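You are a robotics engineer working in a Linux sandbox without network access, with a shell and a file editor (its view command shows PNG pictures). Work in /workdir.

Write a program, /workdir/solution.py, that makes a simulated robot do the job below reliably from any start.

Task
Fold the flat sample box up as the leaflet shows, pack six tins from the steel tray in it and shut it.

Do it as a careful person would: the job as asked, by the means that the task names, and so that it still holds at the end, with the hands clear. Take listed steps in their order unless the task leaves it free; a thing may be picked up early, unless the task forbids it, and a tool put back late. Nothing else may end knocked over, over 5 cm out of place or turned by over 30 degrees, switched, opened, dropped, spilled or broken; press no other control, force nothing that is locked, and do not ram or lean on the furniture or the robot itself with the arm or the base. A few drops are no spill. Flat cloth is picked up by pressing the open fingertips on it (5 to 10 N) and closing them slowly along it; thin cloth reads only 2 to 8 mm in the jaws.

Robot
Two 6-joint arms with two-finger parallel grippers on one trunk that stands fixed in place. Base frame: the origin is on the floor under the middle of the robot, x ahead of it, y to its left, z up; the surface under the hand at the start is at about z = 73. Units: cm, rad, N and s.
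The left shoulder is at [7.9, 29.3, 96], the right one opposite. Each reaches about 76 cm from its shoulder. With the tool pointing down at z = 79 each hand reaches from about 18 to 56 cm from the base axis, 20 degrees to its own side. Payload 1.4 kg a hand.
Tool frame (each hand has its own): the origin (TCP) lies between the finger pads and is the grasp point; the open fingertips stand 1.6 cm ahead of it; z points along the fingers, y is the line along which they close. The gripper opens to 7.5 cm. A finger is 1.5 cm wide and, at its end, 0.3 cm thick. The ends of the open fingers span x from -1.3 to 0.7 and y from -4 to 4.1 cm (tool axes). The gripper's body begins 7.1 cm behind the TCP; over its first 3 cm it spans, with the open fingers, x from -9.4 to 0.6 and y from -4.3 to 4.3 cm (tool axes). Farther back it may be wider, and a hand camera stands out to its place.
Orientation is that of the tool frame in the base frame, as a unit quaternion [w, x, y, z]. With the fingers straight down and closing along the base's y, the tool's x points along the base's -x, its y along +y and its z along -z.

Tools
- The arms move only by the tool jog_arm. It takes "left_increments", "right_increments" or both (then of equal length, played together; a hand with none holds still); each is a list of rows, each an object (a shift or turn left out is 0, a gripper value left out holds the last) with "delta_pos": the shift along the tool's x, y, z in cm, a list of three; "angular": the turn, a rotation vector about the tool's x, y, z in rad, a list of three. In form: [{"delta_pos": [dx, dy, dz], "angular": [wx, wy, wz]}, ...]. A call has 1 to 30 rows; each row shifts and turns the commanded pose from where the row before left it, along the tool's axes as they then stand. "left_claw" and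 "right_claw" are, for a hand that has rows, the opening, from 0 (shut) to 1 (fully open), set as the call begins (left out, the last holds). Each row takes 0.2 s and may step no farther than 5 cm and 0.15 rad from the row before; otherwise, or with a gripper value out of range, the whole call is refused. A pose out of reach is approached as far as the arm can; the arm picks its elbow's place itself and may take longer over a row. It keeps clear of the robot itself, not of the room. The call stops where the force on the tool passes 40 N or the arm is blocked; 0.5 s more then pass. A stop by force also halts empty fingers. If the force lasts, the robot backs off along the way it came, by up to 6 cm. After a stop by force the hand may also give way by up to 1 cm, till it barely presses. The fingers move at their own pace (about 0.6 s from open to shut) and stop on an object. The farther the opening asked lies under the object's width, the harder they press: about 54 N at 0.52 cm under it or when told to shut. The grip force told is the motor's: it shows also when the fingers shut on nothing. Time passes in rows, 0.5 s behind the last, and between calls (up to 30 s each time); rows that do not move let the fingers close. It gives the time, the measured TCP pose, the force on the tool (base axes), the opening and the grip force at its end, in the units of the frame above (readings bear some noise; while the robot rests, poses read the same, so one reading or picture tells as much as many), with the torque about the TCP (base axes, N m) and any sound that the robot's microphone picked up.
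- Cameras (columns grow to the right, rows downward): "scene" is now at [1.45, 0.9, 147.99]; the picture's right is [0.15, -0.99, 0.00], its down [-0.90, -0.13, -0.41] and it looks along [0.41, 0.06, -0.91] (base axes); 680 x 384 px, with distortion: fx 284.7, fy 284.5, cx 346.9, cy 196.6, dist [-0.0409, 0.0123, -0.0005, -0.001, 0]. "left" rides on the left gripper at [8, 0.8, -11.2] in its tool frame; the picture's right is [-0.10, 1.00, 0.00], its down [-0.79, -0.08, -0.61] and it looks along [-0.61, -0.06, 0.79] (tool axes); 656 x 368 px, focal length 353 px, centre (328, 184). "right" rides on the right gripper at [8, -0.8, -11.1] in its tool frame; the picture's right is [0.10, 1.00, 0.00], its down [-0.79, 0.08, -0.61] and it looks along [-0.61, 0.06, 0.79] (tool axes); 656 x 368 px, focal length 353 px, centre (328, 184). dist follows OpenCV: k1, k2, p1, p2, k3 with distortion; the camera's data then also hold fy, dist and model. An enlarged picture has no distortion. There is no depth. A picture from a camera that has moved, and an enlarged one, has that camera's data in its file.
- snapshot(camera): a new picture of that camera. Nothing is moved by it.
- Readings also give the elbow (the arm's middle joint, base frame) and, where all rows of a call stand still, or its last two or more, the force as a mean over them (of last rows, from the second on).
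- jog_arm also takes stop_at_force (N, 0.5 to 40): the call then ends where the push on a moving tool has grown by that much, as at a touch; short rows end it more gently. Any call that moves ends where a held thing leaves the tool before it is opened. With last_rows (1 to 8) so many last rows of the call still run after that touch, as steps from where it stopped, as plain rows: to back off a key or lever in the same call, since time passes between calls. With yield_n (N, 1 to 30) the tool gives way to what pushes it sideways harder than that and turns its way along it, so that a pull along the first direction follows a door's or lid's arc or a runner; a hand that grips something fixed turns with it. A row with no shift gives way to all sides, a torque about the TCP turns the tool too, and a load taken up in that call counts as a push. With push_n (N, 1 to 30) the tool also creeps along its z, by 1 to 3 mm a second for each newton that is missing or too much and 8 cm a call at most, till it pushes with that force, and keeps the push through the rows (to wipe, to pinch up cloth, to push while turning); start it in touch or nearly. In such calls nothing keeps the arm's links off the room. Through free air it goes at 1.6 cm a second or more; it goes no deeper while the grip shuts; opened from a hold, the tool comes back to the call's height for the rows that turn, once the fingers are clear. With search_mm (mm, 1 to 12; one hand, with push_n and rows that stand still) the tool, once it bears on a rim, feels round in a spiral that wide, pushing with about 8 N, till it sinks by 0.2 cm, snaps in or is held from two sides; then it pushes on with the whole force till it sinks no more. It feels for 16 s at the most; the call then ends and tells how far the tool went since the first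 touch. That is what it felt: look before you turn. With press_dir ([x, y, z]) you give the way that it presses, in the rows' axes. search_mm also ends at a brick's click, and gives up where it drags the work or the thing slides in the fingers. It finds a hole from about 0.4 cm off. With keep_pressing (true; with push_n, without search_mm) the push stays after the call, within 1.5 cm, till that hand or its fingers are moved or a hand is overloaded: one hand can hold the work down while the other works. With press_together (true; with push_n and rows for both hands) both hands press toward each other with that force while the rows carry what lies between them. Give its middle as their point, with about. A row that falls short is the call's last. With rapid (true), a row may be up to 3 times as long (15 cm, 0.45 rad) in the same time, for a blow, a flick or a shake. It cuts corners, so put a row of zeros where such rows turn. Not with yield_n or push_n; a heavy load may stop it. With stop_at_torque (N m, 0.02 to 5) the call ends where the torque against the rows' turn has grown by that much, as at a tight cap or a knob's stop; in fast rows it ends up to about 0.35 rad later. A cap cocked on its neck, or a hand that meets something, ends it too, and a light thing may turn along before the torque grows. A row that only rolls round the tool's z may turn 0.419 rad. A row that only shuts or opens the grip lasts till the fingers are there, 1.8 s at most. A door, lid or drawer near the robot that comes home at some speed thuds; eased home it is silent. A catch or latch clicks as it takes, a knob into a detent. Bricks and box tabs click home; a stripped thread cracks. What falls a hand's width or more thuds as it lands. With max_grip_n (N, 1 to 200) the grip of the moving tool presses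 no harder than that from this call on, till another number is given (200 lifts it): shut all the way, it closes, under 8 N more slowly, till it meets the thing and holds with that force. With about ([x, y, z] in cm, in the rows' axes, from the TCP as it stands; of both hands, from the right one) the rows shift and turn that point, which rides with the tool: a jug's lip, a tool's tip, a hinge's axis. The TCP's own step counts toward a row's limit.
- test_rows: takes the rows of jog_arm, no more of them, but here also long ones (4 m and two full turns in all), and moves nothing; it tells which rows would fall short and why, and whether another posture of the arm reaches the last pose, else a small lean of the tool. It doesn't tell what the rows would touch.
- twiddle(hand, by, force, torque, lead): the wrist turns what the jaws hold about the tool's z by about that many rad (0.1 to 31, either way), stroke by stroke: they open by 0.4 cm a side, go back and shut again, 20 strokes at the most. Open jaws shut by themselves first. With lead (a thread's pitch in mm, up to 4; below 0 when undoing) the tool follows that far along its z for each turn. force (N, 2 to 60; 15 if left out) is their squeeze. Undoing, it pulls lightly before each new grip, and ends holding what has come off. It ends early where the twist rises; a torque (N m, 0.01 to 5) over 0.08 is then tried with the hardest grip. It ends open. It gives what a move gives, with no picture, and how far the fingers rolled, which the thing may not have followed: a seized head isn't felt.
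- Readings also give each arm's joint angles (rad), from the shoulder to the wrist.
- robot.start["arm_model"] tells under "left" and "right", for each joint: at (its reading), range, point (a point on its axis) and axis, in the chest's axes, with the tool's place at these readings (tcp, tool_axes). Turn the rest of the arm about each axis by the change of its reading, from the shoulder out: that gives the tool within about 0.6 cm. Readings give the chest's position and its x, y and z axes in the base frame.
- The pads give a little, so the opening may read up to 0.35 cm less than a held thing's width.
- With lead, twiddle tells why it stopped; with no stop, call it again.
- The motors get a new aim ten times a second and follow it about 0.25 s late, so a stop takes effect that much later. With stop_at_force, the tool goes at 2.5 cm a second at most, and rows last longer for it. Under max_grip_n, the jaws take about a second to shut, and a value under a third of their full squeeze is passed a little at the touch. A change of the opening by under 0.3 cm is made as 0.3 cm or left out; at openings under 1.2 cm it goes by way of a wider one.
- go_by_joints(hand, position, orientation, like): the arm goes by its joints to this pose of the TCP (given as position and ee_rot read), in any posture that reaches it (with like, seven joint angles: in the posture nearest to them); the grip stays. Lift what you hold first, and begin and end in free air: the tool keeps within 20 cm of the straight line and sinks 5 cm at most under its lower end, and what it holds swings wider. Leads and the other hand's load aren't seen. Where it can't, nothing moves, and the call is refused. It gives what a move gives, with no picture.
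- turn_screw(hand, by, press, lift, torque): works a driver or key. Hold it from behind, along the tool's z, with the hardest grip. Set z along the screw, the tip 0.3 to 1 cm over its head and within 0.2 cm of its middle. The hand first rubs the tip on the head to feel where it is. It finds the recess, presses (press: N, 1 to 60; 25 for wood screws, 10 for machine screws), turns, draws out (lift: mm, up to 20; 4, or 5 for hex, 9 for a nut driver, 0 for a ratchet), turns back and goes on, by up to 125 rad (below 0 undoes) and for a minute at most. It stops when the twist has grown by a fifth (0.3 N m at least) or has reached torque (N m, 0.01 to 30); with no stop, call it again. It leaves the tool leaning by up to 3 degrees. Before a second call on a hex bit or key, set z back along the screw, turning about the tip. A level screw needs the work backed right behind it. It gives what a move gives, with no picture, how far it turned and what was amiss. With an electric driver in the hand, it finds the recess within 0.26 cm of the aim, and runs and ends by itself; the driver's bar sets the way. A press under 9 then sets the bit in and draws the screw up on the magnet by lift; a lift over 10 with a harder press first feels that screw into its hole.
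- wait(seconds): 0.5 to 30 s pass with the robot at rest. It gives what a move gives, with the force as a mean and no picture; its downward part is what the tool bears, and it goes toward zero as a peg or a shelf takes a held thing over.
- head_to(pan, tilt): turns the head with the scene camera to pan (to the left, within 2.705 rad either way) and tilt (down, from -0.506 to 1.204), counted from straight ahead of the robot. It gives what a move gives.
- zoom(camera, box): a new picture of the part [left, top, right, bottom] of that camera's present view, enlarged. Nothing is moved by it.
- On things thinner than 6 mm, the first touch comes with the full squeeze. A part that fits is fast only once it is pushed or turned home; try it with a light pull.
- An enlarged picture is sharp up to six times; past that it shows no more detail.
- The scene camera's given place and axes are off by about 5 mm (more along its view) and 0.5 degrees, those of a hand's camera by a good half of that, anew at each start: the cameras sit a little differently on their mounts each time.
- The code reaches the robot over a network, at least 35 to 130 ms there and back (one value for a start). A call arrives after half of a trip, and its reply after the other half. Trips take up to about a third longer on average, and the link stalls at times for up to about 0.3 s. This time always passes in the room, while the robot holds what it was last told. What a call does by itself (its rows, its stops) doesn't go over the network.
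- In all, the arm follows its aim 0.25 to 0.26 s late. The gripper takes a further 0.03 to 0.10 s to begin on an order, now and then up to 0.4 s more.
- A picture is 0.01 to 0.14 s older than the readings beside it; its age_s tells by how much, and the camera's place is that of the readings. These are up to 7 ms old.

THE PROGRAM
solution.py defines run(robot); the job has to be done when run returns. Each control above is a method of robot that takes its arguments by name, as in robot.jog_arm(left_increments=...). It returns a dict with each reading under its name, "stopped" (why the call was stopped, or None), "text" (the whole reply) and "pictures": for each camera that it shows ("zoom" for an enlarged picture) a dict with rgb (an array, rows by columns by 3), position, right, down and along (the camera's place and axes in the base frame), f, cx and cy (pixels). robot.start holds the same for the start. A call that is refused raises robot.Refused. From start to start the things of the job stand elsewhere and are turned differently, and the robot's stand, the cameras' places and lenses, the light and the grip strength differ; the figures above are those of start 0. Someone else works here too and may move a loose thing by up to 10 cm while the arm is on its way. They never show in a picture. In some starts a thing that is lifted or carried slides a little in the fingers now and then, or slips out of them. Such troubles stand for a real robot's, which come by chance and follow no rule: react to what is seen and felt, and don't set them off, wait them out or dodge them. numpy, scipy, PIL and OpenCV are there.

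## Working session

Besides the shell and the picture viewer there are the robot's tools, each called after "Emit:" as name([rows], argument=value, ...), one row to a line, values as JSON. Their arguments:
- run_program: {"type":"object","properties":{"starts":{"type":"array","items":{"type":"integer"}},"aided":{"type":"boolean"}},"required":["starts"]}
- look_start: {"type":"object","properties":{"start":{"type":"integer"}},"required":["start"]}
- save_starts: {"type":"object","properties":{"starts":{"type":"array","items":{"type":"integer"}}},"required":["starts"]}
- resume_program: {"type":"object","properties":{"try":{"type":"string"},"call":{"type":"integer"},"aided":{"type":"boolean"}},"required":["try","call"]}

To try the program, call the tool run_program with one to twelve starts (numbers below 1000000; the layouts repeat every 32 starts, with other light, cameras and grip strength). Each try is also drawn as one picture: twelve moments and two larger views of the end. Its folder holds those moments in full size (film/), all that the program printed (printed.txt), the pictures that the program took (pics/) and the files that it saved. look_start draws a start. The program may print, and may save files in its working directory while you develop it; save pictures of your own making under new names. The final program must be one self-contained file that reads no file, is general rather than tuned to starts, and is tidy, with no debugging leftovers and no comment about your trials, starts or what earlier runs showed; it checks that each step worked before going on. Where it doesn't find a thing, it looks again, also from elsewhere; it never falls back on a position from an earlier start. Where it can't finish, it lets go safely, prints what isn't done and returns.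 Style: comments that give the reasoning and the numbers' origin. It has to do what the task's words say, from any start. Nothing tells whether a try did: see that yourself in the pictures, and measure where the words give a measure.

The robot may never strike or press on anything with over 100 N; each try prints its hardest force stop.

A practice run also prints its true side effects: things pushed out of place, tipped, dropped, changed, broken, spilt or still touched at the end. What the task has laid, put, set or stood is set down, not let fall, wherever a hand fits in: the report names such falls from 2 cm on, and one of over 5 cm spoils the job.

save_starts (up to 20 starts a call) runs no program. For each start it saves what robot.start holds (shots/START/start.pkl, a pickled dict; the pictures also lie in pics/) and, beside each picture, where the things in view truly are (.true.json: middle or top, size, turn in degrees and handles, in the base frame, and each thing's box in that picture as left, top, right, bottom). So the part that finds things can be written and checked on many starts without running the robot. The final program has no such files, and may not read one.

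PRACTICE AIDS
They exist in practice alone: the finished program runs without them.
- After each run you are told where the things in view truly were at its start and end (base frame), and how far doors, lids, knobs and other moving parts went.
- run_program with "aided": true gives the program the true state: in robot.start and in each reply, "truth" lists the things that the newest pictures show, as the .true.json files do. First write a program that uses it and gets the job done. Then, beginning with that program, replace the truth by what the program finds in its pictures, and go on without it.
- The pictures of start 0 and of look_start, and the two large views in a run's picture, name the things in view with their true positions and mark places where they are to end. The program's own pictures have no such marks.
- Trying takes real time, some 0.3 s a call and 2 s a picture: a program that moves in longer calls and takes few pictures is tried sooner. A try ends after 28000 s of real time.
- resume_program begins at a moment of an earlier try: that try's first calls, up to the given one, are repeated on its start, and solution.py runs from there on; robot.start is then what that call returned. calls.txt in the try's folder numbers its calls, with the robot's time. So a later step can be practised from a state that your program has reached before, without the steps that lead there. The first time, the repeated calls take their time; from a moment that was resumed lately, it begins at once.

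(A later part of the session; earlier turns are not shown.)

```bash
cd /workdir; wc -l dev/src/*.py; cat dev/mk.sh; cat dev/src/h_skills.py
```

```text
    63 dev/src/a_geom.py
   117 dev/src/b_card.py
   144 dev/src/c_view.py
   107 dev/src/d_arm.py
   240 dev/src/e_world.py
   117 dev/src/e_yfind.py
   188 dev/src/e_zroom.py
   262 dev/src/f_rig.py
   213 dev/src/g_eyes.py
   709 dev/src/h_skills.py
   196 dev/src/i_tins.py
   224 dev/src/j_job.py
  2580 total
#!/bin/bash
# dev build: dev/mk.sh [extra files]; final: dev/mk.sh final
cd /workdir
if [ "$1" = final ]; then cat dev/src/*.py > solution.py; else cat dev/src/*.py dev/lab2.py $(for e in "$@"; do echo dev/$e.py; done) > solution.py; fi
python3 -c "import ast;ast.parse(open('solution.py').read())"; python3 -m pyflakes solution.py 2>/dev/null | head


# ---------------------------------------------------------------- ways of handling card
YIELD, SET = 15.0, 0.6  # a crease keeps this share of what it was bent beyond so many degrees
STANDING = 45  # a side at a greater angle can be taken by its faces
FLAT = 12  # a panel lifted by fewer degrees has its edge within a centimetre of the table
STEEP = 42  # from this angle on its edge slides up a pad that pushes it


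def rest_after(angle):
    return SET * max(angle - YIELD, 0)


def points_on(*panels):
    """Places for a fingertip on flat panels, 1.5 cm or more from their edges."""
    grid = np.array(list(product(np.arange(-7.5, 8, 2.5), [*np.arange(-29.8, 16, 2.5), INNER_END - 1.55])))
    points = np.vstack([grid[NET[name].outside(grid) < -1.5] for name in panels])
    return np.column_stack([points, np.full(len(points), CARD)])


SIDES = ("near", "far")
# The panels that are folded in the jaws: the length from crease to edge, the
# farthest that they are bent, and the places along the crease, the best first.
PINCHED = {"near": (4.97, 138, (0, 2.5, -2.5)), "far": (4.97, 138, (0, 2.5, -2.5)), "rim": (5.34, 98, (-2.7,)),
           "near wing": (4.14, 172, (-21.3, -19.5, -23)), "far wing": (4.14, 172, (-21.3, -19.5, -23)), "flap": (4.2, 93, (0, 3, -3))}
DOUBLE_WALL = ("front", "rim", "inner", "near front ear", "far front ear")
WALL_HEIGHT = 5.3
WALL_TOP = np.array([[u, 7.3, WALL_HEIGHT] for u in (0, 3, -3, 6, -6)])  # places for a fingertip on it, once it is locked
# The back wall's and the lid's angles once the wings have entered; the wings' roots then hold the back wall against its ears.
SHUTTING = [(87, 65), (86, 70), (86, 75), (86, 80), (86, 84), (87, 93)]
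SQUARE = dict.fromkeys(("near", "far", "near front ear", "far front ear"), 89)
# Rolling the inner wall down: the front wall's angle and the bend at its top. The wall stands after the first three.
ROLL = [(58, 62), (72, 70), (86, 62), (88, 80), (88, 100), (88, 120), (89, 140), (89, 158)]
SQUEEZED = np.array([0, 7.3, 2.0])  # where the fingertips shut on the double wall
TUCK_V = 6.2  # the inner wall's face is at 6.8


def front_shape(front, bend, gripped=False):
    """The creases' angles for a bend at the front wall's top, which has two.

    Pinched, the weaker crease takes nearly all; a grip that clamps the inner one leaves it to the outer.
    """
    rim = max(bend - 14, 0.6 * bend) if gripped else min(0.88 * bend, 45 + 0.22 * bend)
    return {"front": front, "rim": rim, "inner": bend - rim}


def jaw_turn(out, lean, flip, skew):
    """Tool axes with the jaws closing across a crease; a positive lean points the fingers outward."""
    z = np.sin(rad(lean)) * out - np.cos(rad(lean)) * Z
    y = flip * (np.cos(rad(lean)) * out + np.sin(rad(lean)) * Z)
    return np.column_stack([np.cross(y, z), y, z]) @ rot(Y * rad(skew))


def pinch_states(rest, length, top):
    """One fold of a panel in the jaws: the anchor's distance from the crease, and two lists of (lean, opening, angle).

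    The inner fingertip is pressed on the parent panel, the outer pad takes the
    panel's edge. First the hand leans, which lifts a low edge as it sticks to the
    pad. Then shutting lays a steep panel against the pad, and from there the
    outer fingertip can roll it down toward the anchor.
    """
    reach, height = length * np.cos(rad(rest)), length * np.sin(rad(rest))
    back = min(OPEN - reach - (0.4 if rest < FLAT else 0.6), length + 0.9)
    first = -2.3 if rest < FLAT else 2.0  # a flat edge needs the outer tip down on the table
    leaning = [(first, back + reach, rest)]
    if rest < STEEP:
        for lean in np.linspace(first, 42 if FLAT <= rest < 28 else 30, 5)[1:]:
            slope = np.arcsin(min((height + 0.1 + back * np.sin(rad(lean))) / length, 0.9))
            leaning.append((lean, back * np.cos(rad(lean)) + length * np.cos(slope), lean + deg(slope)))
            if leaning[-1][2] > top:
                break
        if rest < 28 or top < lean + 90:
            return back, leaning, []
    else:
        # The jaws are quicker than the arm, so they never shut while the hand leans: that would ram the outer tip down.
        lean = np.clip(top - 90, first, 40 if back > 4.3 else 30)
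        leaning += [(first + share * (lean - first), back + 0.5, 86 + 0.6 * share * lean) for share in (0.4, 0.7, 1)]
    shutting = [(lean, back * np.cos(rad(lean)) + CARD / 2, lean + 90)]
    if back > 4.3 and top > lean + 94:
        top = min(top, deg(np.arccos(max((0.1 - back) / length, -1))))
        for angle in np.linspace(lean + 90, top, 2 + int((top - lean - 90) / 14))[1:]:
            across, up = rolled_tip(back, lean, angle)
            shutting.append((deg(np.arctan2(up, across)), np.hypot(up, across), angle))
    return back, leaning, shutting


def rolled_tip(back, lean, angle):
    """Where the outer fingertip is, seen from the anchor, when it has rolled the panel on from lying on the leaning pad."""
    lever = back * np.sin(rad(lean))
    return (back + lever * np.cos(rad(angle)) + CARD / 2 * np.sin(rad(angle)),
            lever * np.sin(rad(angle)) - CARD / 2 * (1 + np.cos(rad(angle))))


class Pinch:
    """The plan of one such fold."""

    def __init__(self, name, back, leaning, shutting, hand, along, flip, skew):
        self.name, self.back, self.leaning, self.shutting = name, back, leaning, shutting
        self.last_lean, _, self.top = (leaning + shutting)[-1]
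        self.hand, self.along, self.flip, self.skew = hand, along, flip, skew

    def anchor(self, box):
        panel = NET[self.name]
        return apply(box, panel.pivot + self.along * np.abs(panel.axis) - self.back * panel.outward + CARD / 2 * Z)

    def pose(self, box, lean, opening, lift=0.0):
        turn = jaw_turn(box[:3, :3] @ NET[self.name].outward, lean, self.flip, self.skew)
        corner = 0.05 - 0.65 * np.sign(self.skew)
        return frame(turn, self.anchor(box) + lift * Z - turn @ [corner, -self.flip * opening / 2, TIP])


class Push:
    """The plan of a push: the tool's poses and the push's directions in the box frame."""

    def __init__(self, merit, hand, poses, stages, normals):
        self.merit, self.hand, self.poses, self.stages, self.normals = merit, hand, poses, stages, normals


class Hands(Eyes):
    """The plans for handling the card, and how they are carried out."""

    def __init__(self, robot):
        super().__init__(robot)
        self.setbacks = 0  # how many attempts in a row have failed
        self.whim = np.zeros(6)  # a cost per radian of each joint, by which a step that keeps failing is done another way

    def choose(self, hand, poses, stages, cost, batch=250):
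        """The best candidate by its cost and its room to spare: (merit, index), or None."""
        q, room = self.room.reach(hand, poses)
        cost = cost + 0.15 * np.abs(q[:, 0] - self.world.joints[hand]).max(1) + (q[:, 0] - MID_RANGE) @ self.whim
        order = [k for k in np.argsort(cost) if room[k].min() > 0.05]
        best = None
        for first in range(0, len(order), batch):
            some = np.array(order[first:first + batch])
            if best and best[0] > 1 - cost[some[0]] - 0.3:
                break
            spare = self.room.spare(hand, poses[some], stages)
            merit = np.where(spare > 0, np.minimum(spare, 1) - cost[some], -np.inf)
            if np.isfinite(merit.max()):
                best = max(best or (-np.inf,), (merit.max(), some[merit.argmax()]))
        return best

    def angle(self, *names):
        return sum(self.world.angles()[name] for name in names)

    def folded(self, box, **changes):
        return panel_frames({**self.world.angles(), **changes}, box)

    def plan_pinch(self, box, name, rest):
        """The best way to fold a panel on from the angle at which it rests."""
        length, top, places = PINCHED[name]
        pair = ("rim", "inner") if name == "rim" else (name,)
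        back, leaning, shutting = pinch_states(rest, length, top)
        touched = ("table", NET[name].parent, *(other for other in NET if CARRIED[name][list(NET).index(other)]))
        keys = [(leaning[0][0], OPEN, rest, lift) for lift in (length + 1.5, 0)] + [(*state, 0) for state in (leaning + shutting)[-max(3, len(shutting) + 1):]]
        # Leaning back from the front wall's top, a finger only just fits between the front ears, and may brush them.
        stages = [Stage(opening, self.folded(box, **{part: angle / len(pair) for part in pair}),
                        touched + (DOUBLE_WALL if name == "rim" and lean > 5 else ())) for lean, opening, angle, _ in keys]
        best = None
        for hand in HANDS:
            plans = [Pinch(name, back, leaning, shutting, hand, along * flip if name == "rim" else along, flip, skew)
                     for along in places for flip in (1, -1) for skew in (0, 12, -12, 25, -25)]
            plans = [plan for plan in plans if plan.anchor(box)[0] > self.room.edge + 1.5]
            if plans:
                poses = np.array([[plan.pose(box, lean, opening, lift) for lean, opening, _, lift in keys] for plan in plans])
                cost = np.array([abs(plan.skew) / (12 if rest < FLAT else 30) + 0.03 * abs(plan.along - places[0]) for plan in plans])
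                found = self.choose(hand, poses, stages, cost)
                if found and (best is None or found[0] > best[0]):
                    best = found[0], plans[found[1]]

    def pinch(self, plan, relief):
        """Carry out a fold in the jaws, pressing by so many newtons less than usual."""
        hand, (first, width, rest), length = plan.hand, plan.leaning[0], PINCHED[plan.name][0]
        claw, press = hand + "_claw", plan.name in SIDES and plan.top > 130
        hover = length * np.sin(rad(rest)) + 1.5
        self.unhold(OTHER[hand])
        self.approach(hand, plan.pose(np.eye(4), first, OPEN, hover), OPEN)
        box = self.world.box()
        anchor, start = plan.anchor(box), plan.pose(box, first, OPEN)
        # The anchor holds by friction, about half of its load; a flat edge needs the most squeeze.
        force, squeeze = (26 if plan.name == "flap" else 22, 16) if rest < FLAT else (25, 9) if rest < STEEP else (22, 12)
        self.move(hand, [shifted(start, hover * Z), shifted(start, 0.6 * Z)], speed=7)
        inward = -box[:3, :3] @ NET[plan.name].outward
        # As the jaws first meet the edge, the load's reading leaps by up to 15 N; that must stay under the robot's stop at 40.
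        light = (force if rest < FLAT else 20) - relief
        found = self.bear_down(hand, start, anchor, light, (inward, 2.0) if rest < FLAT else None) @ inverse(start)

        def pressing(lean, opening, load, beside=0.0):
            return self.command(hand, found @ plan.pose(box, lean, opening), -load * Z, anchor - beside * inward)

        def bear(states, load, opening, grip, beside=0.0):
            """Go through leans and openings. The softness of the joints is only roughly known, so a load felt too high is cut."""
            nonlocal relief
            self.play({hand: [pressing(*state[:2], load - relief, beside) for state in states]}, 7, **{claw: opening / OPEN}, max_grip_n=grip)
            relief += np.clip(self.force(hand)[2] - max(load, 26), 0, 3)

        # The first touch passes the limit of force for a moment, so the opening is limited too, or the anchor would slide.
        narrowest = max(plan.back + 0.5, plan.leaning[-1][1] - 2.5)
        if rest < STEEP:
            for opening in (OPEN - 0.42, width - (0.9 if rest < FLAT else 0.45)):
                bear([(first, width - 0.2)] * 2, light + relief, opening, squeeze if rest < FLAT else 5)
        else:
            bear([(first, narrowest)] * 2, force, narrowest, squeeze)
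        for states in (plan.leaning[1:],) if rest < STEEP else (plan.leaning[1:3], plan.leaning[3:]):
            bear(states, force, narrowest, squeeze)
        for lean, opening, angle in plan.shutting:
            bear([(lean, opening)] * 2, 24 if angle < 135 else 28, opening - 0.12, 20, 0.5)
        # From 138 degrees a side's ears wedge on the card; the outer tip alone presses it on to about 150.
        for angle, tilt, load in ((150, 20, 20), (158, 12, 24), (166, 4, 26), (169, 2, 30)) if press else ():
            across, up = rolled_tip(plan.back, 40, angle)
            pose, goal = found @ plan.pose(box, tilt, opening), apply(found, anchor - across * inward + up * Z)
            pose = shifted(pose, goal - apply(pose, [0, plan.flip * opening / 2, TIP]))
            self.play({hand: [self.command(hand, pose, load * (0.15 * inward - Z), goal)] * 2}, 5)
            if self.force(hand)[2] > (30 if angle < 160 else 25):
                break
        # The jaws ease off before the anchor lets go, or the springing panel would drag the card along.
        # They are quicker than the arm, so opening under the full load, or all the way at once, would ram the lower tip down.
        lean, eased = 30 if press else plan.last_lean, min(self.world.opening[hand] + 1.2, OPEN)
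        if press or self.force(hand)[2] > 22:
            self.play({hand: [pressing(lean, self.world.opening[hand], 12 if press else 16)]}, 10)
        self.play({hand: [pressing(lean - 4, eased, 8)]}, 25, **{claw: eased / OPEN})
        self.play({hand: [pressing(min(lean, 20), OPEN, 5), pressing(4, OPEN, 4), pressing(4, OPEN, 0),
                          self.command(hand, plan.pose(box, 4, OPEN, length + 1.5))]}, 14, **{claw: 1.0})

    def plan_hold(self, box, hand, points, stages, touched=(), moves=()):
        """At which of these points (box frame) this hand can press, near the floor's middle and clear of the other hand's work."""
        away = np.linalg.norm(points[:, :2] * [2, 1], axis=1)
        points = apply(box, points)
        points, away = (a[points[:, 0] > self.room.edge + 2.5] for a in (points, away))
        turns = leanings((0, 15, 30, 42, 52), 12, 8)
        tips = finger_edges(0)
        heights = turns[:, 2] @ tips.T
        bearing = heights < heights.min(1, keepdims=True) + 0.02
        lowest = bearing @ tips / bearing.sum(1, keepdims=True)
        turns, lowest = turns[lowest[:, 2] > 1.5], lowest[lowest[:, 2] > 1.5]
        down = frames_of(turns, points[:, None] - np.einsum("cij,cj->ci", turns, lowest)).reshape(-1, 4, 4)
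< truncated lines 257-484 >
...w) for first in (45, 52, 37) for flip in (1, -1) for skew in (0, 15, -15, 30, -30)]
        turns = np.array([[jaw_turn(box[:3, 1], first + share * (30 - first), flip, skew) for share in shares] for first, flip, skew in options])
        poses, stages, normals, cost = self.following(box, "lid", (place[0], -RIM_V - place[1]), shapes, turns, [0] * len(shapes), touched=("flap",), care=0.01)
        cost += np.array([abs(skew) / 70 + abs(45 - first) / 30 for first, _, skew in options])
        return [self.best_push(box, hand, poses, stages, normals, cost) for hand in HANDS]

    def plan_close(self, box):
        """One hand pushes the lid shut; the other holds the front wall till the wings have entered, and then tucks the flap in."""
        angles = self.world.angles()
        course = [(angles["back"] + share * (89 - angles["back"]), max(lid, angles["lid"])) for share, lid in ((0.33, 5), (0.66, 11), (1, 17), (1, 35), (1, 50))]
        best = None
        for along in (-2.5, 0):
            for push in filter(None, self.lid_pushes(box, (along, 8.5), course + SHUTTING)):
                first = Push(push.merit, push.hand, push.poses[:-len(SHUTTING)], push.stages[:-len(SHUTTING)], None)
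                held, tuck = self.with_holder(box, [first], WALL_TOP, DOUBLE_WALL), self.plan_tuck(box, push, along)
                if held and tuck and (best is None or push.merit + tuck.merit > best[0]):
                    best = push.merit + tuck.merit, (push, held[1], tuck)

    def plan_tuck(self, box, push, middle):
        """The flat of an upright finger bends the flap in by its edge, and guides it down behind the front wall.

        Only the flap's spring and its rubbing on that wall keep the lid shut, so it is bent no farther than it must be.
        """
        def edge(back, lid, flap):
            return apply(self.folded(np.eye(4), back=back, lid=lid, flap=flap)["flap"], [0, FLAP_END, 0])

        flaps = np.arange(self.world.angles()["flap"], 120)
        tucked = [flaps[np.argmax([edge(*step, flap)[1] < TUCK_V for flap in flaps])] for step in SHUTTING]
        steps = [(0, flaps[0])] * 2 + [(0, flaps[0] + share * (tucked[0] - flaps[0])) for share in (0.3, 0.6, 0.8, 1)] + list(enumerate(tucked))[1:]
        points = np.array([edge(*SHUTTING[k], flap) for k, flap in steps])
        points[:2] = points[2] * [1, 0, 1] + np.outer(points[0, 1] + np.array([3.5, 1.0]), Y)
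        points[:, 2] = np.maximum(points[:, 2], WALL_HEIGHT + 2.1)
        points[-2:] += [[0, 2.5, 0.5], [0, 4, 3]]
        options = [(along, lean, flip, skew) for along in (0, 2.5, -2.5, 5, -5) for lean in (-10, -17) for flip in (1, -1) for skew in (0, 15, -15, 30, -30)]
        poses = []
        for along, lean, flip, skew in options:
            turn = jaw_turn(Y, lean, flip, skew)
            poses.append(box @ frames_of(turn, points + along * X - turn @ [0, -0.5 * flip, TIP - 1.5]))
        sweep = self.sweep(box, push)[-len(SHUTTING):]
        stages = [Stage(0, self.folded(box, back=SHUTTING[k][0], lid=SHUTTING[k][1], flap=flap), ("flap", "lid"), sweep[k]) for k, flap in steps]
        cost = np.array([abs(along - middle) / 10 + abs(lean + 10) / 25 + abs(skew) / 60 for along, lean, _, skew in options])
        return self.best_push(box, OTHER[push.hand], np.array(poses), stages, [-box[:3, 1]] * len(stages), cost)

    def lead(self, push, steps, most=27):
        """Take a push through some of its steps, pressing down with no more than so many newtons."""
        hand, box = push.hand, self.world.box()
        for k in steps:
            pose, normal = box @ push.poses[k], box[:3, :3] @ push.normals[k]
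            for _ in range(2):
                self.steer({hand: pose}, **{hand + "_claw": push.stages[k].opening / OPEN}, max_grip_n=30)
                if self.force(hand)[2] > most:
                    raise Jam("the card has jammed")
                lag = (apply(pose, TIP * Z) - apply(self.world.tool(hand), TIP * Z)) @ normal
                if lag < (0.35 if k == steps[-1] else 0.6):
                    break

    def push(self, push, last=None):
        """Run a push up to its last pose under load, or up to the one before last."""
        hand = push.hand
        self.approach(hand, push.poses[0], push.stages[0].opening)
        poses = self.world.box() @ push.poses
        self.move(hand, poses[:2], speed=7)
        self.lead(push, range(len(push.normals))[2:last])
        return poses

    def roll(self, push):
        """Roll the inner wall down, then shut the jaws on the double wall so that its tabs reach their slots."""
        hand = push.hand
        _, _, _, _, eased, *_, shut, drawn = self.push(push, 5)
        # The descending top may drag the ears inward. Eased off, they spring part of the way back.
        for most in np.array([11, 14, 18]) + 4 * min(self.setbacks, 2):
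            with suppress(Jam):
                self.lead(push, range(5, len(push.normals)), most)
                break
            self.move(hand, eased, speed=7, opening=push.stages[4].opening)
        else:
            raise Jam("the ears block the inner wall")
        self.steer({hand: shut}, **{hand + "_claw": 2 / OPEN})
        self.move(hand, [shut] * 5, speed=5, opening=0, grip=200)
        self.ratchet(hand, turn_about(apply(shut, TIP * Z), rad(-17) * self.world.box()[:3, 0]) @ shut, shut)
        self.unhold(OTHER[hand])  # the box now turns square to the pads
        self.set_jaws(hand, OPEN)  # wide, or a wall that springs open would cling between the fingers
        self.move(hand, drawn, speed=8)

    def ratchet(self, hand, back, ahead):
        """Rock the shut jaws on the double wall, which shears its inner half down, till both tabs have clicked.

        They rock back open, unless the wall is still too thick: then the tabs drag on the floor, and that lifts them.
        """
        for _ in range(3):
            if self.clicks >= 2:
                return
            self.move(hand, [self.here(hand)] * 2 + [back], speed=5, opening=2.4 if self.world.opening[hand] < 1.1 else 0, grip=200)
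            self.move(hand, [back] * 4, speed=5, opening=0, grip=200)
            self.move(hand, [ahead] * 2, speed=4, push=-12 * Z)
            self.move(hand, ahead, speed=4)

    def squeeze(self, plan):
        """Work the tabs of a wall that is doubled already into their slots."""
        hand = plan.hand
        self.unhold(OTHER[hand])
        self.approach(hand, plan.poses[0], plan.stages[0].opening)
        above, upright, leaning, drawn = self.world.box() @ plan.poses
        self.move(hand, [above, upright], speed=7)
        for _ in range(3):
            self.move(hand, [upright] * 5, speed=5, opening=0, grip=200)
            self.move(hand, [leaning] * 2, speed=4, push=-14 * Z)
            self.move(hand, [leaning] * 3 + [upright], speed=5, opening=2.6)
            if self.clicks >= 2:
                break
        self.set_jaws(hand, OPEN)
        self.move(hand, drawn, speed=8)

    def plan_press(self, box, points, touched):
        """A hand and its pose to press on one of these points (box frame)."""
        found = {hand: self.plan_hold(box, hand, points, [Stage(0, self.folded(box))], touched) for hand in HANDS}
        return max(((plan[0], hand, plan[1]) for hand, plan in found.items() if plan), key=lambda plan: plan[0], default=(0,))[1:]

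    def press(self, hand, place, forces):
        self.hold(hand, place, forces[0])
        for force in forces[1:]:
            self.move(hand, [self.held[hand]] * 2, speed=4, push=-force * Z)
        self.unhold(hand)

    def close(self, push, tuck):
        """With the front wall held, push the lid over. The holder then lets go, and tucks the flap in as the lid comes down."""
        hand, other, first = push.hand, tuck.hand, len(push.poses) - len(SHUTTING)
        self.push(push, first)
        held, box = self.held.pop(other), self.world.box()
        rise = TABLE_Z + WALL_HEIGHT + 1.4 - apply(held, TIP * Z)[2]  # a fingertip that has slipped inside would hook the wall
        self.move(other, [shifted(held, box[:3, :3] @ way) for way in ([0, 0, 0], [0, 0.4, rise], [0, 1, rise], [0, 6, rise + 0.6])], speed=8)
        self.lead(push, [first])
        self.world = self.world.supposing({"back": 89, "lid": 59})  # the wings' roots hold it a little short
        self.travel(other, box @ tuck.poses[0])
        self.check(other)
        box = self.world.box()
        self.move(other, box @ tuck.poses[1], speed=6)
        self.lead(tuck, range(2, 6))
        for k in (1, 2, 3):
            self.steer({hand: box @ push.poses[first + k], other: box @ tuck.poses[5 + k]}, speed=5)
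        self.steer({hand: box @ push.poses[first + 3]}, speed=5)
        self.move(other, box @ tuck.poses[-2:], speed=7)
        self.lead(push, [first + 4, first + 5])
        down = box @ push.poses[-1]
        self.move(hand, [down, shifted(down, 3 * Z)], speed=4)
        self.move(hand, shifted(down, 12 * Z - 5 * box[:3, 1]), speed=8)

    def plan_drag(self, box, goal):
        """Shut fingers press on the floor panel and draw the flat box along: it slides more easily on the table than under them."""
        way, shares = (goal[:3, 3] - box[:3, 3]) @ box[:3, :3], (0.33, 0.66, 1)
        stages = [Stage(0, self.folded(between(box, goal, share))) for share in (0, *shares)]
        points = points_on("floor")
        points = points[np.minimum(apply(box, points), apply(goal, points))[:, 0] > self.room.edge + 3]
        found = {hand: self.plan_hold(box, hand, points, stages, moves=np.outer(shares, way)) for hand in HANDS if len(points)}
        return max(((plan[0], hand, plan[1]) for hand, plan in found.items() if plan), key=lambda plan: plan[0], default=(0,))[1:]

    def drag(self, hand, place, goal):
        self.hold(hand, place, 12)
        way = goal[:3, 3] - self.world.box()[:3, 3]
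        steps = 1 + int(np.linalg.norm(way) / 4)
        for _ in range(steps):  # the push is kept by feel; the arm gives about a centimetre to 12 N
            self.held[hand] = shifted(self.held[hand], way / steps + np.clip((self.force(hand)[2] - 13) / 12, -0.3, 0.3) * Z)
            self.move(hand, self.held[hand], speed=6, push=4 * unit(way) - 12 * Z)

    def plan_slide(self, box, goal):
        """A hand takes a standing side by its faces and slides the box to the goal. The grip may lean the side in a little."""
        angles, frames, best = self.world.angles(), self.folded(np.eye(4)), None
        course = [between(box, goal, share) for share in np.linspace(0, 1, 7)]
        for name in [name for name in SIDES if angles[name] > STANDING]:
            out, middle = frames[name][:3, :3] @ NET[name].outward, NET[name].pivot + 3.6 * NET[name].outward
            options = [(along, lean, flip, skew) for along in (0, 3, -3) for lean in (0, 10, 18) for flip in (1, -1) for skew in (0, 20, -20, 35, -35)]
            grips = np.array([frame(rot(rad(lean) * NET[name].axis) @ axes(-out, flip * Y) @ rot(Y * rad(skew)), apply(frames[name], middle + along * Y))
                              for along, lean, flip, skew in options])
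            drawn = frame(p=4.5 * out) @ grips
            poses = np.stack([box @ drawn, *(at @ grips for at in course), goal @ drawn], 1)
            stages = [Stage(3.5, self.folded(at), (name,)) for at in (box, *course, goal)]
            cost = np.array([abs(along) / 20 + lean / 12 + abs(skew) / 50 for along, lean, _, skew in options])
            for hand in HANDS:
                found = self.choose(hand, poses, stages, cost)
                if found and (best is None or found[0] > best[0]):
                    best = found[0], (hand, (grips[found[1]], drawn[found[1]]))

    def slide(self, hand, places, goal):
        grip, drawn = places
        self.unhold(OTHER[hand])
        self.approach(hand, drawn, 3.5)
        box = self.world.box()
        self.move(hand, [box @ drawn, box @ grip], speed=7)
        self.set_jaws(hand, 0, 25, rows=5)
        self.move(hand, [between(box, goal, share) @ grip for share in np.linspace(0, 1, 7)[1:]], speed=7)
        self.set_jaws(hand, 3.5)
        self.move(hand, goal @ drawn, speed=8)

    def shift_box(self, suits, count=150, settle=False):
        """Take the box to the first of so many places that suits. With settle it is left alone if it lies about as well already."""
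        box, upright = self.world.box(), max(self.world.angles()[name] for name in SIDES) > STANDING
        plan, move = (self.plan_slide, self.slide) if upright else (self.plan_drag, self.drag)
        yaws = [deg(yaw_of(box)), *(np.arange(-15, 37, 7) if upright else ())]  # a drag can't turn it
        goals = (goal for goal in self.room.places(yaws) if self.room.margin(self.folded(goal)) > 1.2)
        least = min(self.room.margin(self.folded(box)), 0) - 0.3
        for goal in islice(goals, count):
            if np.less(gap_between(box, goal), (2.5, rad(7)) if settle else (1, rad(2))).all():
                if settle and suits(box):
                    break
            elif all(self.room.margin(self.folded(between(box, goal, share))) > least for share in (0.2, 0.4, 0.6, 0.8)):
                way = suits(goal) and plan(box, goal)
                if way:
                    move(*way, goal)
                    self.world.put_box(goal, 1.5)
                    self.survey()
                    return True
        return False

    def let_go(self):
        """After a mishap: ease off, open the jaws and draw back along the fingers.

        From a grip on a panel and among the tins they open only a little, so as to push nothing aside.
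        """
        for hand in sorted(set(HANDS) - set(self.carrying), key=lambda hand: hand in self.held):
            tool, opening = self.world.tool(hand), self.world.opening[hand]
            self.held.pop(hand, None)
            if gap_between(tool, PARKED[hand])[0] > 5:
                with suppress(Trouble):
                    self.move(hand, [tool] * 3, opening=0 if opening < 0.05 else opening + 1.6 if self.room.packed or opening < 0.5 else OPEN)
                with suppress(Trouble):
                    self.draw_back(hand, tool)

    def arrange(self, planner):
        """A plan for a step. Where the box lies badly for it, it is first moved to a better place.

        Failing that, the hands may pass closer to the card, which gives way if they brush it.
        """
        if self.room.margin(self.world.frames()) < -1:  # the work has drawn it too near the table's edge
            self.shift_box(planner, 40)
        try:
            for self.room.leniency, count in ((0, 100), (0, 100), (0.4, 100), (0.8, 400), (0.8, 0)):
                plan = planner(self.world.box())
                if plan:
                    return plan
                self.shift_box(planner, count)
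        finally:
            self.room.leniency = 0
        raise Trouble("the hands can't reach the box for this")
```

```bash
cd /workdir; cat dev/src/j_job.py; cat dev/spy2.py
```

```text
# ---------------------------------------------------------------- the job
class Unfinished(Exception):
    """A step could not be done, so those after it can't be either."""


LOCKED = {"front": 89.5, "rim": 85, "inner": 94.5, **SQUARE}  # the double wall holds the front ears, and they the sides
DOUBLED = {"front": 90, "rim": 74, "inner": 105, **SQUARE}  # but with its tabs still on the floor
SPRUNG = {"front": 51, "rim": 45, "inner": 66}  # open again from there
# How far the ears are bent. The front ones then rest at about 70 degrees, and so lie sprung against their wall once it stands.
EAR_TOP = {"front": 143, "back": 165}
SHUT = {"back": 88, "lid": 93, "flap": 87}  # the lid's top then lies level on the walls


class Job(Packer):
    def __init__(self, robot):
        super().__init__(robot)
        self.relief = dict.fromkeys(PINCHED, 0)  # N by which a fold is to press less, where it has overloaded the arm
        self.least_lift = 14.5  # degrees of the front wall's end, for fingertips to go under it
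        self.top_bent = self.squeezed = self.pressed_home = self.lid_lifted = False

    def pursue(self, what, attempt, measure, wanted, least, tries):
        """Attempt a step till the measure of it is as wanted. The least will do, if one more attempt doesn't better it."""
        spare, self.setbacks = 1, 0
        for _ in range(tries):
            if measure() >= wanted or measure() >= least and not spare:
                return
            try:
                enough = measure() >= least
                self.whim = self.random.normal(0, 0.25 * np.clip(self.setbacks - 1, 0, 2), 6)
                attempt()
                spare, self.setbacks = spare - enough, 0
            except Trouble as trouble:
                print(f"While {what}: {trouble}.")
                self.setbacks += 1
                self.recover()
        if measure() < least:
            raise Unfinished(what)

    def recover(self):
        """Let go of everything and look afresh."""
        for _ in range(3):
            with suppress(Trouble):
                self.let_go()
                for hand in list(self.carrying):
                    self.put_down(hand)
                return self.survey()
        raise Unfinished("finding the box")

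    def begin(self):
        self.play({hand: [self.command(hand, PARKED[hand])] for hand in HANDS}, 20)
        self.survey()

    def fold_in_jaws(self, name):
        parts = ("rim", "inner") if name == "rim" else (name,)
        plan = self.arrange(lambda box: self.plan_pinch(box, name, self.angle(*parts)))
        top = plan.top
        if name == "rim":  # two creases in a row spring back twice as far
            self.expect({"rim": 0.75 * rest_after(top - YIELD), "inner": 0.25 * rest_after(top - YIELD)})
        elif name in SIDES and top > 130:  # pressed home, which bends its ears back a little
            self.expect({name: 82, f"{name} front ear": -8, f"{name} back ear": -8})
        else:
            self.expect({name: rest_after(top)})
        try:
            self.pinch(plan, self.relief[name])
        except Overload:
            self.relief[name] = min(self.relief[name] + 3, 6)
            raise
        self.look(plan.hand)

    def raise_side(self, name):
        # A side stands after three goes, from these angles; the box is first put where all can be reached.
        if self.angle(name) < FLAT:
            for _ in range(2):
                if not self.shift_box(lambda box: all(self.plan_pinch(box, name, rest) for rest in (0, 17, 36)), settle=True):
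                    break
        self.fold_in_jaws(name)

    def fold_ear(self, name):
        top = EAR_TOP[name.split()[1]]
        turn, place = self.arrange(lambda box: self.plan_ear(box, name, top))
        self.hold(OTHER[turn.hand], place, 18)
        self.expect({name: rest_after(top) - 10, NET[name].parent: 84})
        self.turn(turn)
        self.look(turn.hand)

    def front_progress(self):
        """0: the front wall is flat; 1: its end is lifted; 2: it leans; 3: its top is bent over; 4: it is doubled;
        5: its tabs have clicked; 6: they are pressed home."""
        front, bend = self.angle("front"), self.angle("rim", "inner")
        if front > 80 and bend > 160:
            return 4 if self.clicks < 2 else 5 + self.pressed_home
        if front > 20 and self.top_bent:
            return 3
        return 2 if front > 28 else 1 if bend > self.least_lift else 0

    def scoop_front(self):
        push, place = self.arrange(self.plan_scoop)
        self.hold(OTHER[push.hand], place, 22)
        self.expect({"front": 42, "rim": self.angle("rim") + 3, "inner": self.angle("inner") + 2})
        poses = self.push(push)
        self.move(push.hand, [*poses[-2:], shifted(poses[-1], 3 * Z + self.world.box()[:3, 1])])
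        self.look(push.hand)
        if self.angle("front") < 15:  # the fingertips have missed the gap
            self.least_lift = min(self.angle("rim", "inner") + 2, 21)

    def bend_front(self):
        turn = self.arrange(lambda box: self.plan_bend(box, 119))
        self.unhold(OTHER[turn.hand])
        bent = front_shape(42, 57)
        self.expect(bent)
        self.turn(turn, 200)
        # From above, a bend looks much like a steeper wall. That the grip held to the end tells more.
        self.shapes, self.top_bent = [bent], True
        self.look(turn.hand)

    def roll_front(self):
        push, place = self.arrange(self.plan_roll)
        self.hold(OTHER[push.hand], place, 22)
        self.shapes, self.clicks, self.squeezed = [DOUBLED, SPRUNG, front_shape(50, 85), {}], 0, False
        self.roll(push)
        self.look_at_front(push.hand)

    def look_at_front(self, hand):
        """Once both tabs have clicked, the wall's shape is known better than a picture tells it."""
        if self.clicks >= 2:
            self.world, self.shapes = self.world.locking(LOCKED), [{}]
        self.look(hand)

    def seat_tabs(self):
        """A squeeze brings the tabs over their slots and a press sends them down, so these take turns."""
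        self.squeezed = not self.squeezed
        if not self.squeezed:
            return self.press_tabs()
        plan = self.arrange(self.plan_squeeze)
        self.shapes = [DOUBLED, SPRUNG]
        self.squeeze(plan)
        self.look_at_front(plan.hand)

    def press_tabs(self):
        hand, place = self.arrange(lambda box: self.plan_press(box, np.array([[0, 7.25, WALL_HEIGHT + 0.1]]), DOUBLE_WALL))
        self.shapes = [DOUBLED, SPRUNG] if self.clicks < 2 else [{}]
        self.press(hand, place, (10, 18, 26, 31))
        self.pressed_home = self.clicks >= 2
        self.look_at_front(hand)

    def double_front(self):
        (lambda: self.fold_in_jaws("rim"), self.scoop_front, self.bend_front, self.roll_front, self.seat_tabs, self.press_tabs)[self.front_progress()]()

    def flatten_ear(self, name):
        push, place = self.arrange(lambda box: self.plan_flatten(box, name))
        self.hold(OTHER[push.hand], place, 14)
        self.expect({name: 93})
        poses = self.push(push)
        self.move(push.hand, [*poses[-3:], shifted(poses[-1], 5 * Z)], speed=8)
        self.look(push.hand)

    def lid_progress(self):
        """0: the back wall lies flat; 1: it leans; 2: the lid is ajar with its flap inside; 3: it is shut."""
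        slope = self.angle("back", "lid")
        if self.angle("flap") > 70 and slope > 160:
            return 3 if slope > 175 else 2
        return int(self.angle("back") > (25 if self.lid_lifted else 32))  # where closing has failed, it is lifted again

    def lift_lid(self):
        turn, place = self.arrange(self.plan_lift)
        self.hold(OTHER[turn.hand], place, 20)
        self.expect({"back": 37, "lid": 0, "flap": self.angle("flap")})
        self.turn(turn)
        self.lid_lifted = True

    def close_lid(self):
        self.lid_lifted = False
        push, place, tuck = self.arrange(self.plan_close)
        self.hold(tuck.hand, place, 16)
        # Short of shut, the lid either hangs by its wings with the flap in or out, or springs back with the back wall.
        flap, now = self.angle("flap"), {name: self.angle(name) for name in SHUT}
        self.shapes = [SHUT, *({"back": 87, "lid": lid, "flap": bent} for lid in (86, 75, 60) for bent in (85, flap)),
                       *({"back": 47, "lid": lid, "flap": flap} for lid in (8, 21, 34, 48)), now]
        self.close(push, tuck)

    def press_lid(self):
        points = apply(self.folded(np.eye(4))["lid"], [[u, FLAP_V + 2, 0] for u in (0, 3, -3)])
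        hand, place = self.arrange(lambda box: self.plan_press(box, points, ("lid", "flap")))
        self.expect(SHUT)
        self.press(hand, place, (10, 14))

    def shut_lid(self):
        (self.lift_lid, self.close_lid, self.press_lid)[self.lid_progress()]()
        self.survey()

    def steps(self):
        """The job in the leaflet's order: what is being done, the attempt, its measure, the wanted and least measure, the tries."""
        def by_angle(what, attempt, name, *rest):
            return what, lambda: attempt(name), lambda: self.angle(name), *rest

        ears = [f"{side} {end} ear" for end in ("back", "front") for side in ("far", "near")]
        return [("finding the box", self.begin, lambda: bool(self.first_sight), 1, 1, 2),
                *(by_angle(f"raising the {name} side", self.raise_side, name, 78, 66, 16) for name in SIDES),
                *(by_angle(f"folding the {name} in", self.fold_ear, name, 60, 54, 6) for name in ears),
                ("doubling the front wall", self.double_front, self.front_progress, 6, 6, 22),
                # Wings and flap can only be creased against the table, so before the back wall rises.
                *(by_angle(f"folding the {name} in", self.fold_in_jaws, name, 86, 80, 10) for name in ("far wing", "near wing")),
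                by_angle("folding the flap in", self.fold_in_jaws, "flap", 42, 36, 8),
                *(by_angle(f"pressing the {name} home", self.flatten_ear, name, 87, 80, 4) for name in ears[:2]),
                ("packing the tins", self.pack, lambda: len(self.room.packed), TIN_COUNT, TIN_COUNT, 14),
                ("shutting the lid", self.shut_lid, self.lid_progress, 3, 3, 9)]


def run(robot):
    job = Job(robot)
    steps = job.steps()
    try:
        while steps:
            job.pursue(*steps[0])
            steps.pop(0)
        print("The box is folded, holds six tins and is shut.")
    except Unfinished as step:
        print(f"Failed at {step}. Not done: " + "; ".join(what for what, *_ in steps) + ".")
        job.let_go()
    for hand in HANDS:
        with suppress(Trouble):
            job.park(hand)

SPY=[False]
@wrap(Hands,'close')
def _(old,s,*a):
    SPY[0]=True
    try: old(s,*a)
    finally: SPY[0]=False
    raise Unfinished('spy')
@wrap(Rig,'play')
def _(old,s,paths,*a,**k):
    r=old(s,paths,*a,**k)
    if SPY[0] and not s.held:
        p=s.robot.snapshot(camera='left');q=s.robot.zoom(camera='scene',box=[330,90,510,230])
        t={SHORT.get(t['name'][16:],t['name']):t for x in (p,q) for t in x['truth']}
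        log('SPY',*['%s=%.0f'%(k,t[k]['now']) for k in ('back','lid','flap','near wing','far wing','front') if k in t],ff(t['flat sample box']['centre']) if 'flat sample box' in t else '')
        cv2.imwrite('spy_%d_l.png'%NC[0],p['pictures']['left']['rgb'][...,::-1]);cv2.imwrite('spy_%d_s.png'%NC[0],q['pictures']['zoom']['rgb'][...,::-1])
    return r
```

```bash
cd /workdir; sed -n 255,372p dev/src/h_skills.py
```

```text
    def following(self, box, name, point, shapes, turns, openings, sides=(1, -1), touched=(), care=0.03):
        """Fingertips come down beside a panel and follow its outer face through some shapes.

        Turns holds, for each candidate, the tool's orientation in each shape. Gives
        the candidates' poses, the stages, the pushes' directions, and a cost for
        meeting the panel with the finger's side rather than its tip.
        """
        frames = [self.folded(box, **shape) for shape in shapes]
        turns = np.broadcast_to(turns, (len(turns), len(shapes), 3, 3))
        poses, up = (np.stack(column, 1) for column in
                        zip(*(touching(turns[:, k], at[name], name, point, -1, openings[k], sides) for k, at in enumerate(frames))))
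        normals = [at[name][:3, 2] for at in frames]
        poses = np.concatenate([poses[:, :1], poses], 1)
        poses[:, :2, :3, 3] -= 1.2 * unit(normals[0] * [1, 1, 0])
        lowest = (poses[:, 1, 2, :3] @ finger_edges(openings[0]).T).min(1) + poses[:, 1, 2, 3] - TABLE_Z
        poses[:, :2, 2, 3] += np.maximum(0.35 - lowest, 0)[:, None] + [2, 0]
        poses[:, 0, :3, 3] -= 3.5 * poses[:, 0, :3, 2]
        cost = (care * up).sum(1) + np.maximum(0.35 - lowest, 0)
        stages = [Stage(opening, at, (name, *touched)) for opening, at in zip(openings, frames)]
        stages[0].touched += ("table",)
        return poses, [Stage(openings[0], frames[0]), *stages], [normals[0], *normals], cost

    def best_push(self, box, hand, poses, stages, normals, cost):
        found = self.choose(hand, poses, stages, cost)
        return found and Push(found[0], hand, inverse(box) @ poses[found[1]], stages, np.array(normals) @ box[:3, :3])

    def sweep(self, box, push):
        return np.array([arm_balls(push.hand, pose, arm_angles(push.hand, pose)[0], stage.opening)
                         for pose, stage in zip(box @ push.poses, push.stages)])

    def with_holder(self, box, pushes, points, touched=(), moves=()):
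        """The best of these pushes for which the other hand can hold the card: (push, the holder's pose)."""
        best, pushes = None, sorted(filter(None, pushes), key=lambda push: -push.merit)
        for push in (push for hand in HANDS for push in [push for push in pushes if push.hand == hand][:2]):
            sweep = self.sweep(box, push)
            still = len(sweep) - len(moves)
            stages = [Stage(0, push.stages[0].frames, other=sweep[:still]), *push.stages[still - 1:0:-2]]
            stages += [Stage(0, push.stages[k].frames, other=sweep[k - 1:k + 1]) for k in range(still, len(sweep))]
            found = self.plan_hold(box, OTHER[push.hand], points, stages, touched, moves)
            if found and (best is None or found[0] + push.merit > best[0]):
                best = found[0] + push.merit, (push, found[1])

    def gripping(self, box, name, way, points, shapes, opening, touched=()):
        """A hand comes from a direction (of the flat net), takes a panel by its faces and leads it through shapes.

        Points gives the grip's place for each of the hand's two ways round. The
        first shape is the present one, the last but one is passed on the way
        back, and in the last the jaws let go. Gives the best plan for each hand.
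        """
        options = [(flip, skew) for flip in (1, -1) for skew in (0, 12, -12, 24, -24)]
        grips = np.array([frame(axes(-way, flip * np.cross(Z, way)) @ rot(Y * rad(skew)), [*points[flip], CARD / 2])
                          for flip, skew in options])
        frames = [self.folded(box, **shape) for shape in shapes[:1] + shapes + shapes[-1:]]
        poses = np.stack([at[name] @ grips for at in frames], 1)
        poses[:, :2, :3, :3] = poses[:, 2:3, :3, :3]
        depth = ((NET[name].outline - points[1]) @ way[:2]).max()
        for k in (0, -1):
            poses[:, k, :3, 3] += (depth + 3.2) * frames[k][name][:3, :3] @ way
        stages = [Stage(width, at, (name, NET[name].parent, *touched))
                  for width, at in zip([opening] * 2 + [CARD] * (len(shapes) - 2) + [2.0] * 2, frames)]
        cost = np.array([abs(skew) / 30 + opening / 7 for _, skew in options])
        return [self.best_push(box, hand, poses, stages, [Z] * len(stages), cost) for hand in HANDS]

    def turn(self, plan, grip=30):
        hand = plan.hand
        self.approach(hand, plan.poses[0], plan.stages[0].opening)
        poses = self.world.box() @ plan.poses
        self.move(hand, poses[:2], speed=7)
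        self.move(hand, [between(poses[1], poses[2], share) for share in (0.25, 0.5, 0.75, 1, 1)], opening=0, grip=grip)
        if self.world.opening[hand] < 0.1:
            raise Trouble("the jaws have missed the card")
        self.move(hand, poses[3:-3], speed=8)
        self.steer({hand: poses[-4]})
        self.move(hand, poses[-3:-1], speed=10)
        self.set_jaws(hand, plan.stages[-1].opening, rows=2)
        self.move(hand, poses[-1], speed=10)

    def plan_ear(self, box, name, top):
        """One hand takes an ear from above and turns it about its crease, while the other holds the card.

        A folded side is soft: a mere push on an ear leans it in by 14 degrees, and the
        ear's corner then jams on the card below. The grip keeps the side as it stands.
        To spare the wrist's roll, the open jaws may come down turned ahead of the ear.
        """
        angles, side = self.world.angles(), NET[name].parent
        signs, after = np.sign(NET[name].outline[0]), rest_after(top) - 8
        # With the fingers' slanted edges toward the crease, the grip lies farther out on the ear.
        points = {flip: signs * (13.5, EAR_V + 3.6 + 0.9 * flip * signs.prod()) for flip in (1, -1)}
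        for stand in sorted({np.clip(angles[side], 79, 84), 84, 86}):  # a far side that leans less is nearer to the arm
            plans = []
            for lead in (0, 18, 36):
                shapes = [{}] + [{side: stand, name: angle} for angle in np.linspace(angles[name] + lead, top, 7)]
                shapes += [{side: 86, name: (top + after) / 2}, {side: 86, name: after}]
                plans += self.gripping(box, name, signs[0] * X, points, shapes, 2.6 + lead / 18)
            plan = self.with_holder(box, plans, points_on("inner", "front", "lid", "back", "floor"))
            if plan:
                return plan
        return None

    def plan_flatten(self, box, name):
        """Shut fingers push a back ear round till it lies on its side, which the locked front wall now holds.

        The rising back wall meets an ear's lower edge, and below 85 degrees it
        does so within the friction's cone. No grip turns an ear far enough for that.
        """
        signs, rest = np.sign(NET[name].outline[0]), self.world.angles()[name]
        shapes = [{}] + [{name: angle} for angle in (*np.linspace(rest + 15, 176, 5), 135, 95, 75)]
        shares = np.interp([rest] + [shape[name] for shape in shapes[1:]], (rest, 176), (0, 1))
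        options = [(first, last, lean, flip, skew) for first, last in ((90, 180), (105, 165), (120, 150), (90, 135), (135, 180))
                   for lean in (20, 8) for flip in (1, -1) for skew in (0, 15, -15, 30, -30)]
        turns = np.array([[jaw_turn(box[:3, :3] @ rot(Z * rad(first + share * (last - first)) * signs.prod()) @ (-signs[0] * X), lean, flip, skew)
                           for share in shares] for first, last, lean, flip, skew in options])
        poses, stages, normals, cost = self.following(box, name, signs * (13, 10.9), shapes, turns, [0] * len(shapes), touched=(NET[name].parent,))
        cost += np.array([abs(skew) / 70 + (90 - last + first) / 150 for first, last, _, _, skew in options])
        pushes = [self.best_push(box, hand, poses, stages, normals[:-3], cost) for hand in HANDS]
        return self.with_holder(box, pushes, WALL_TOP, DOUBLE_WALL)
```

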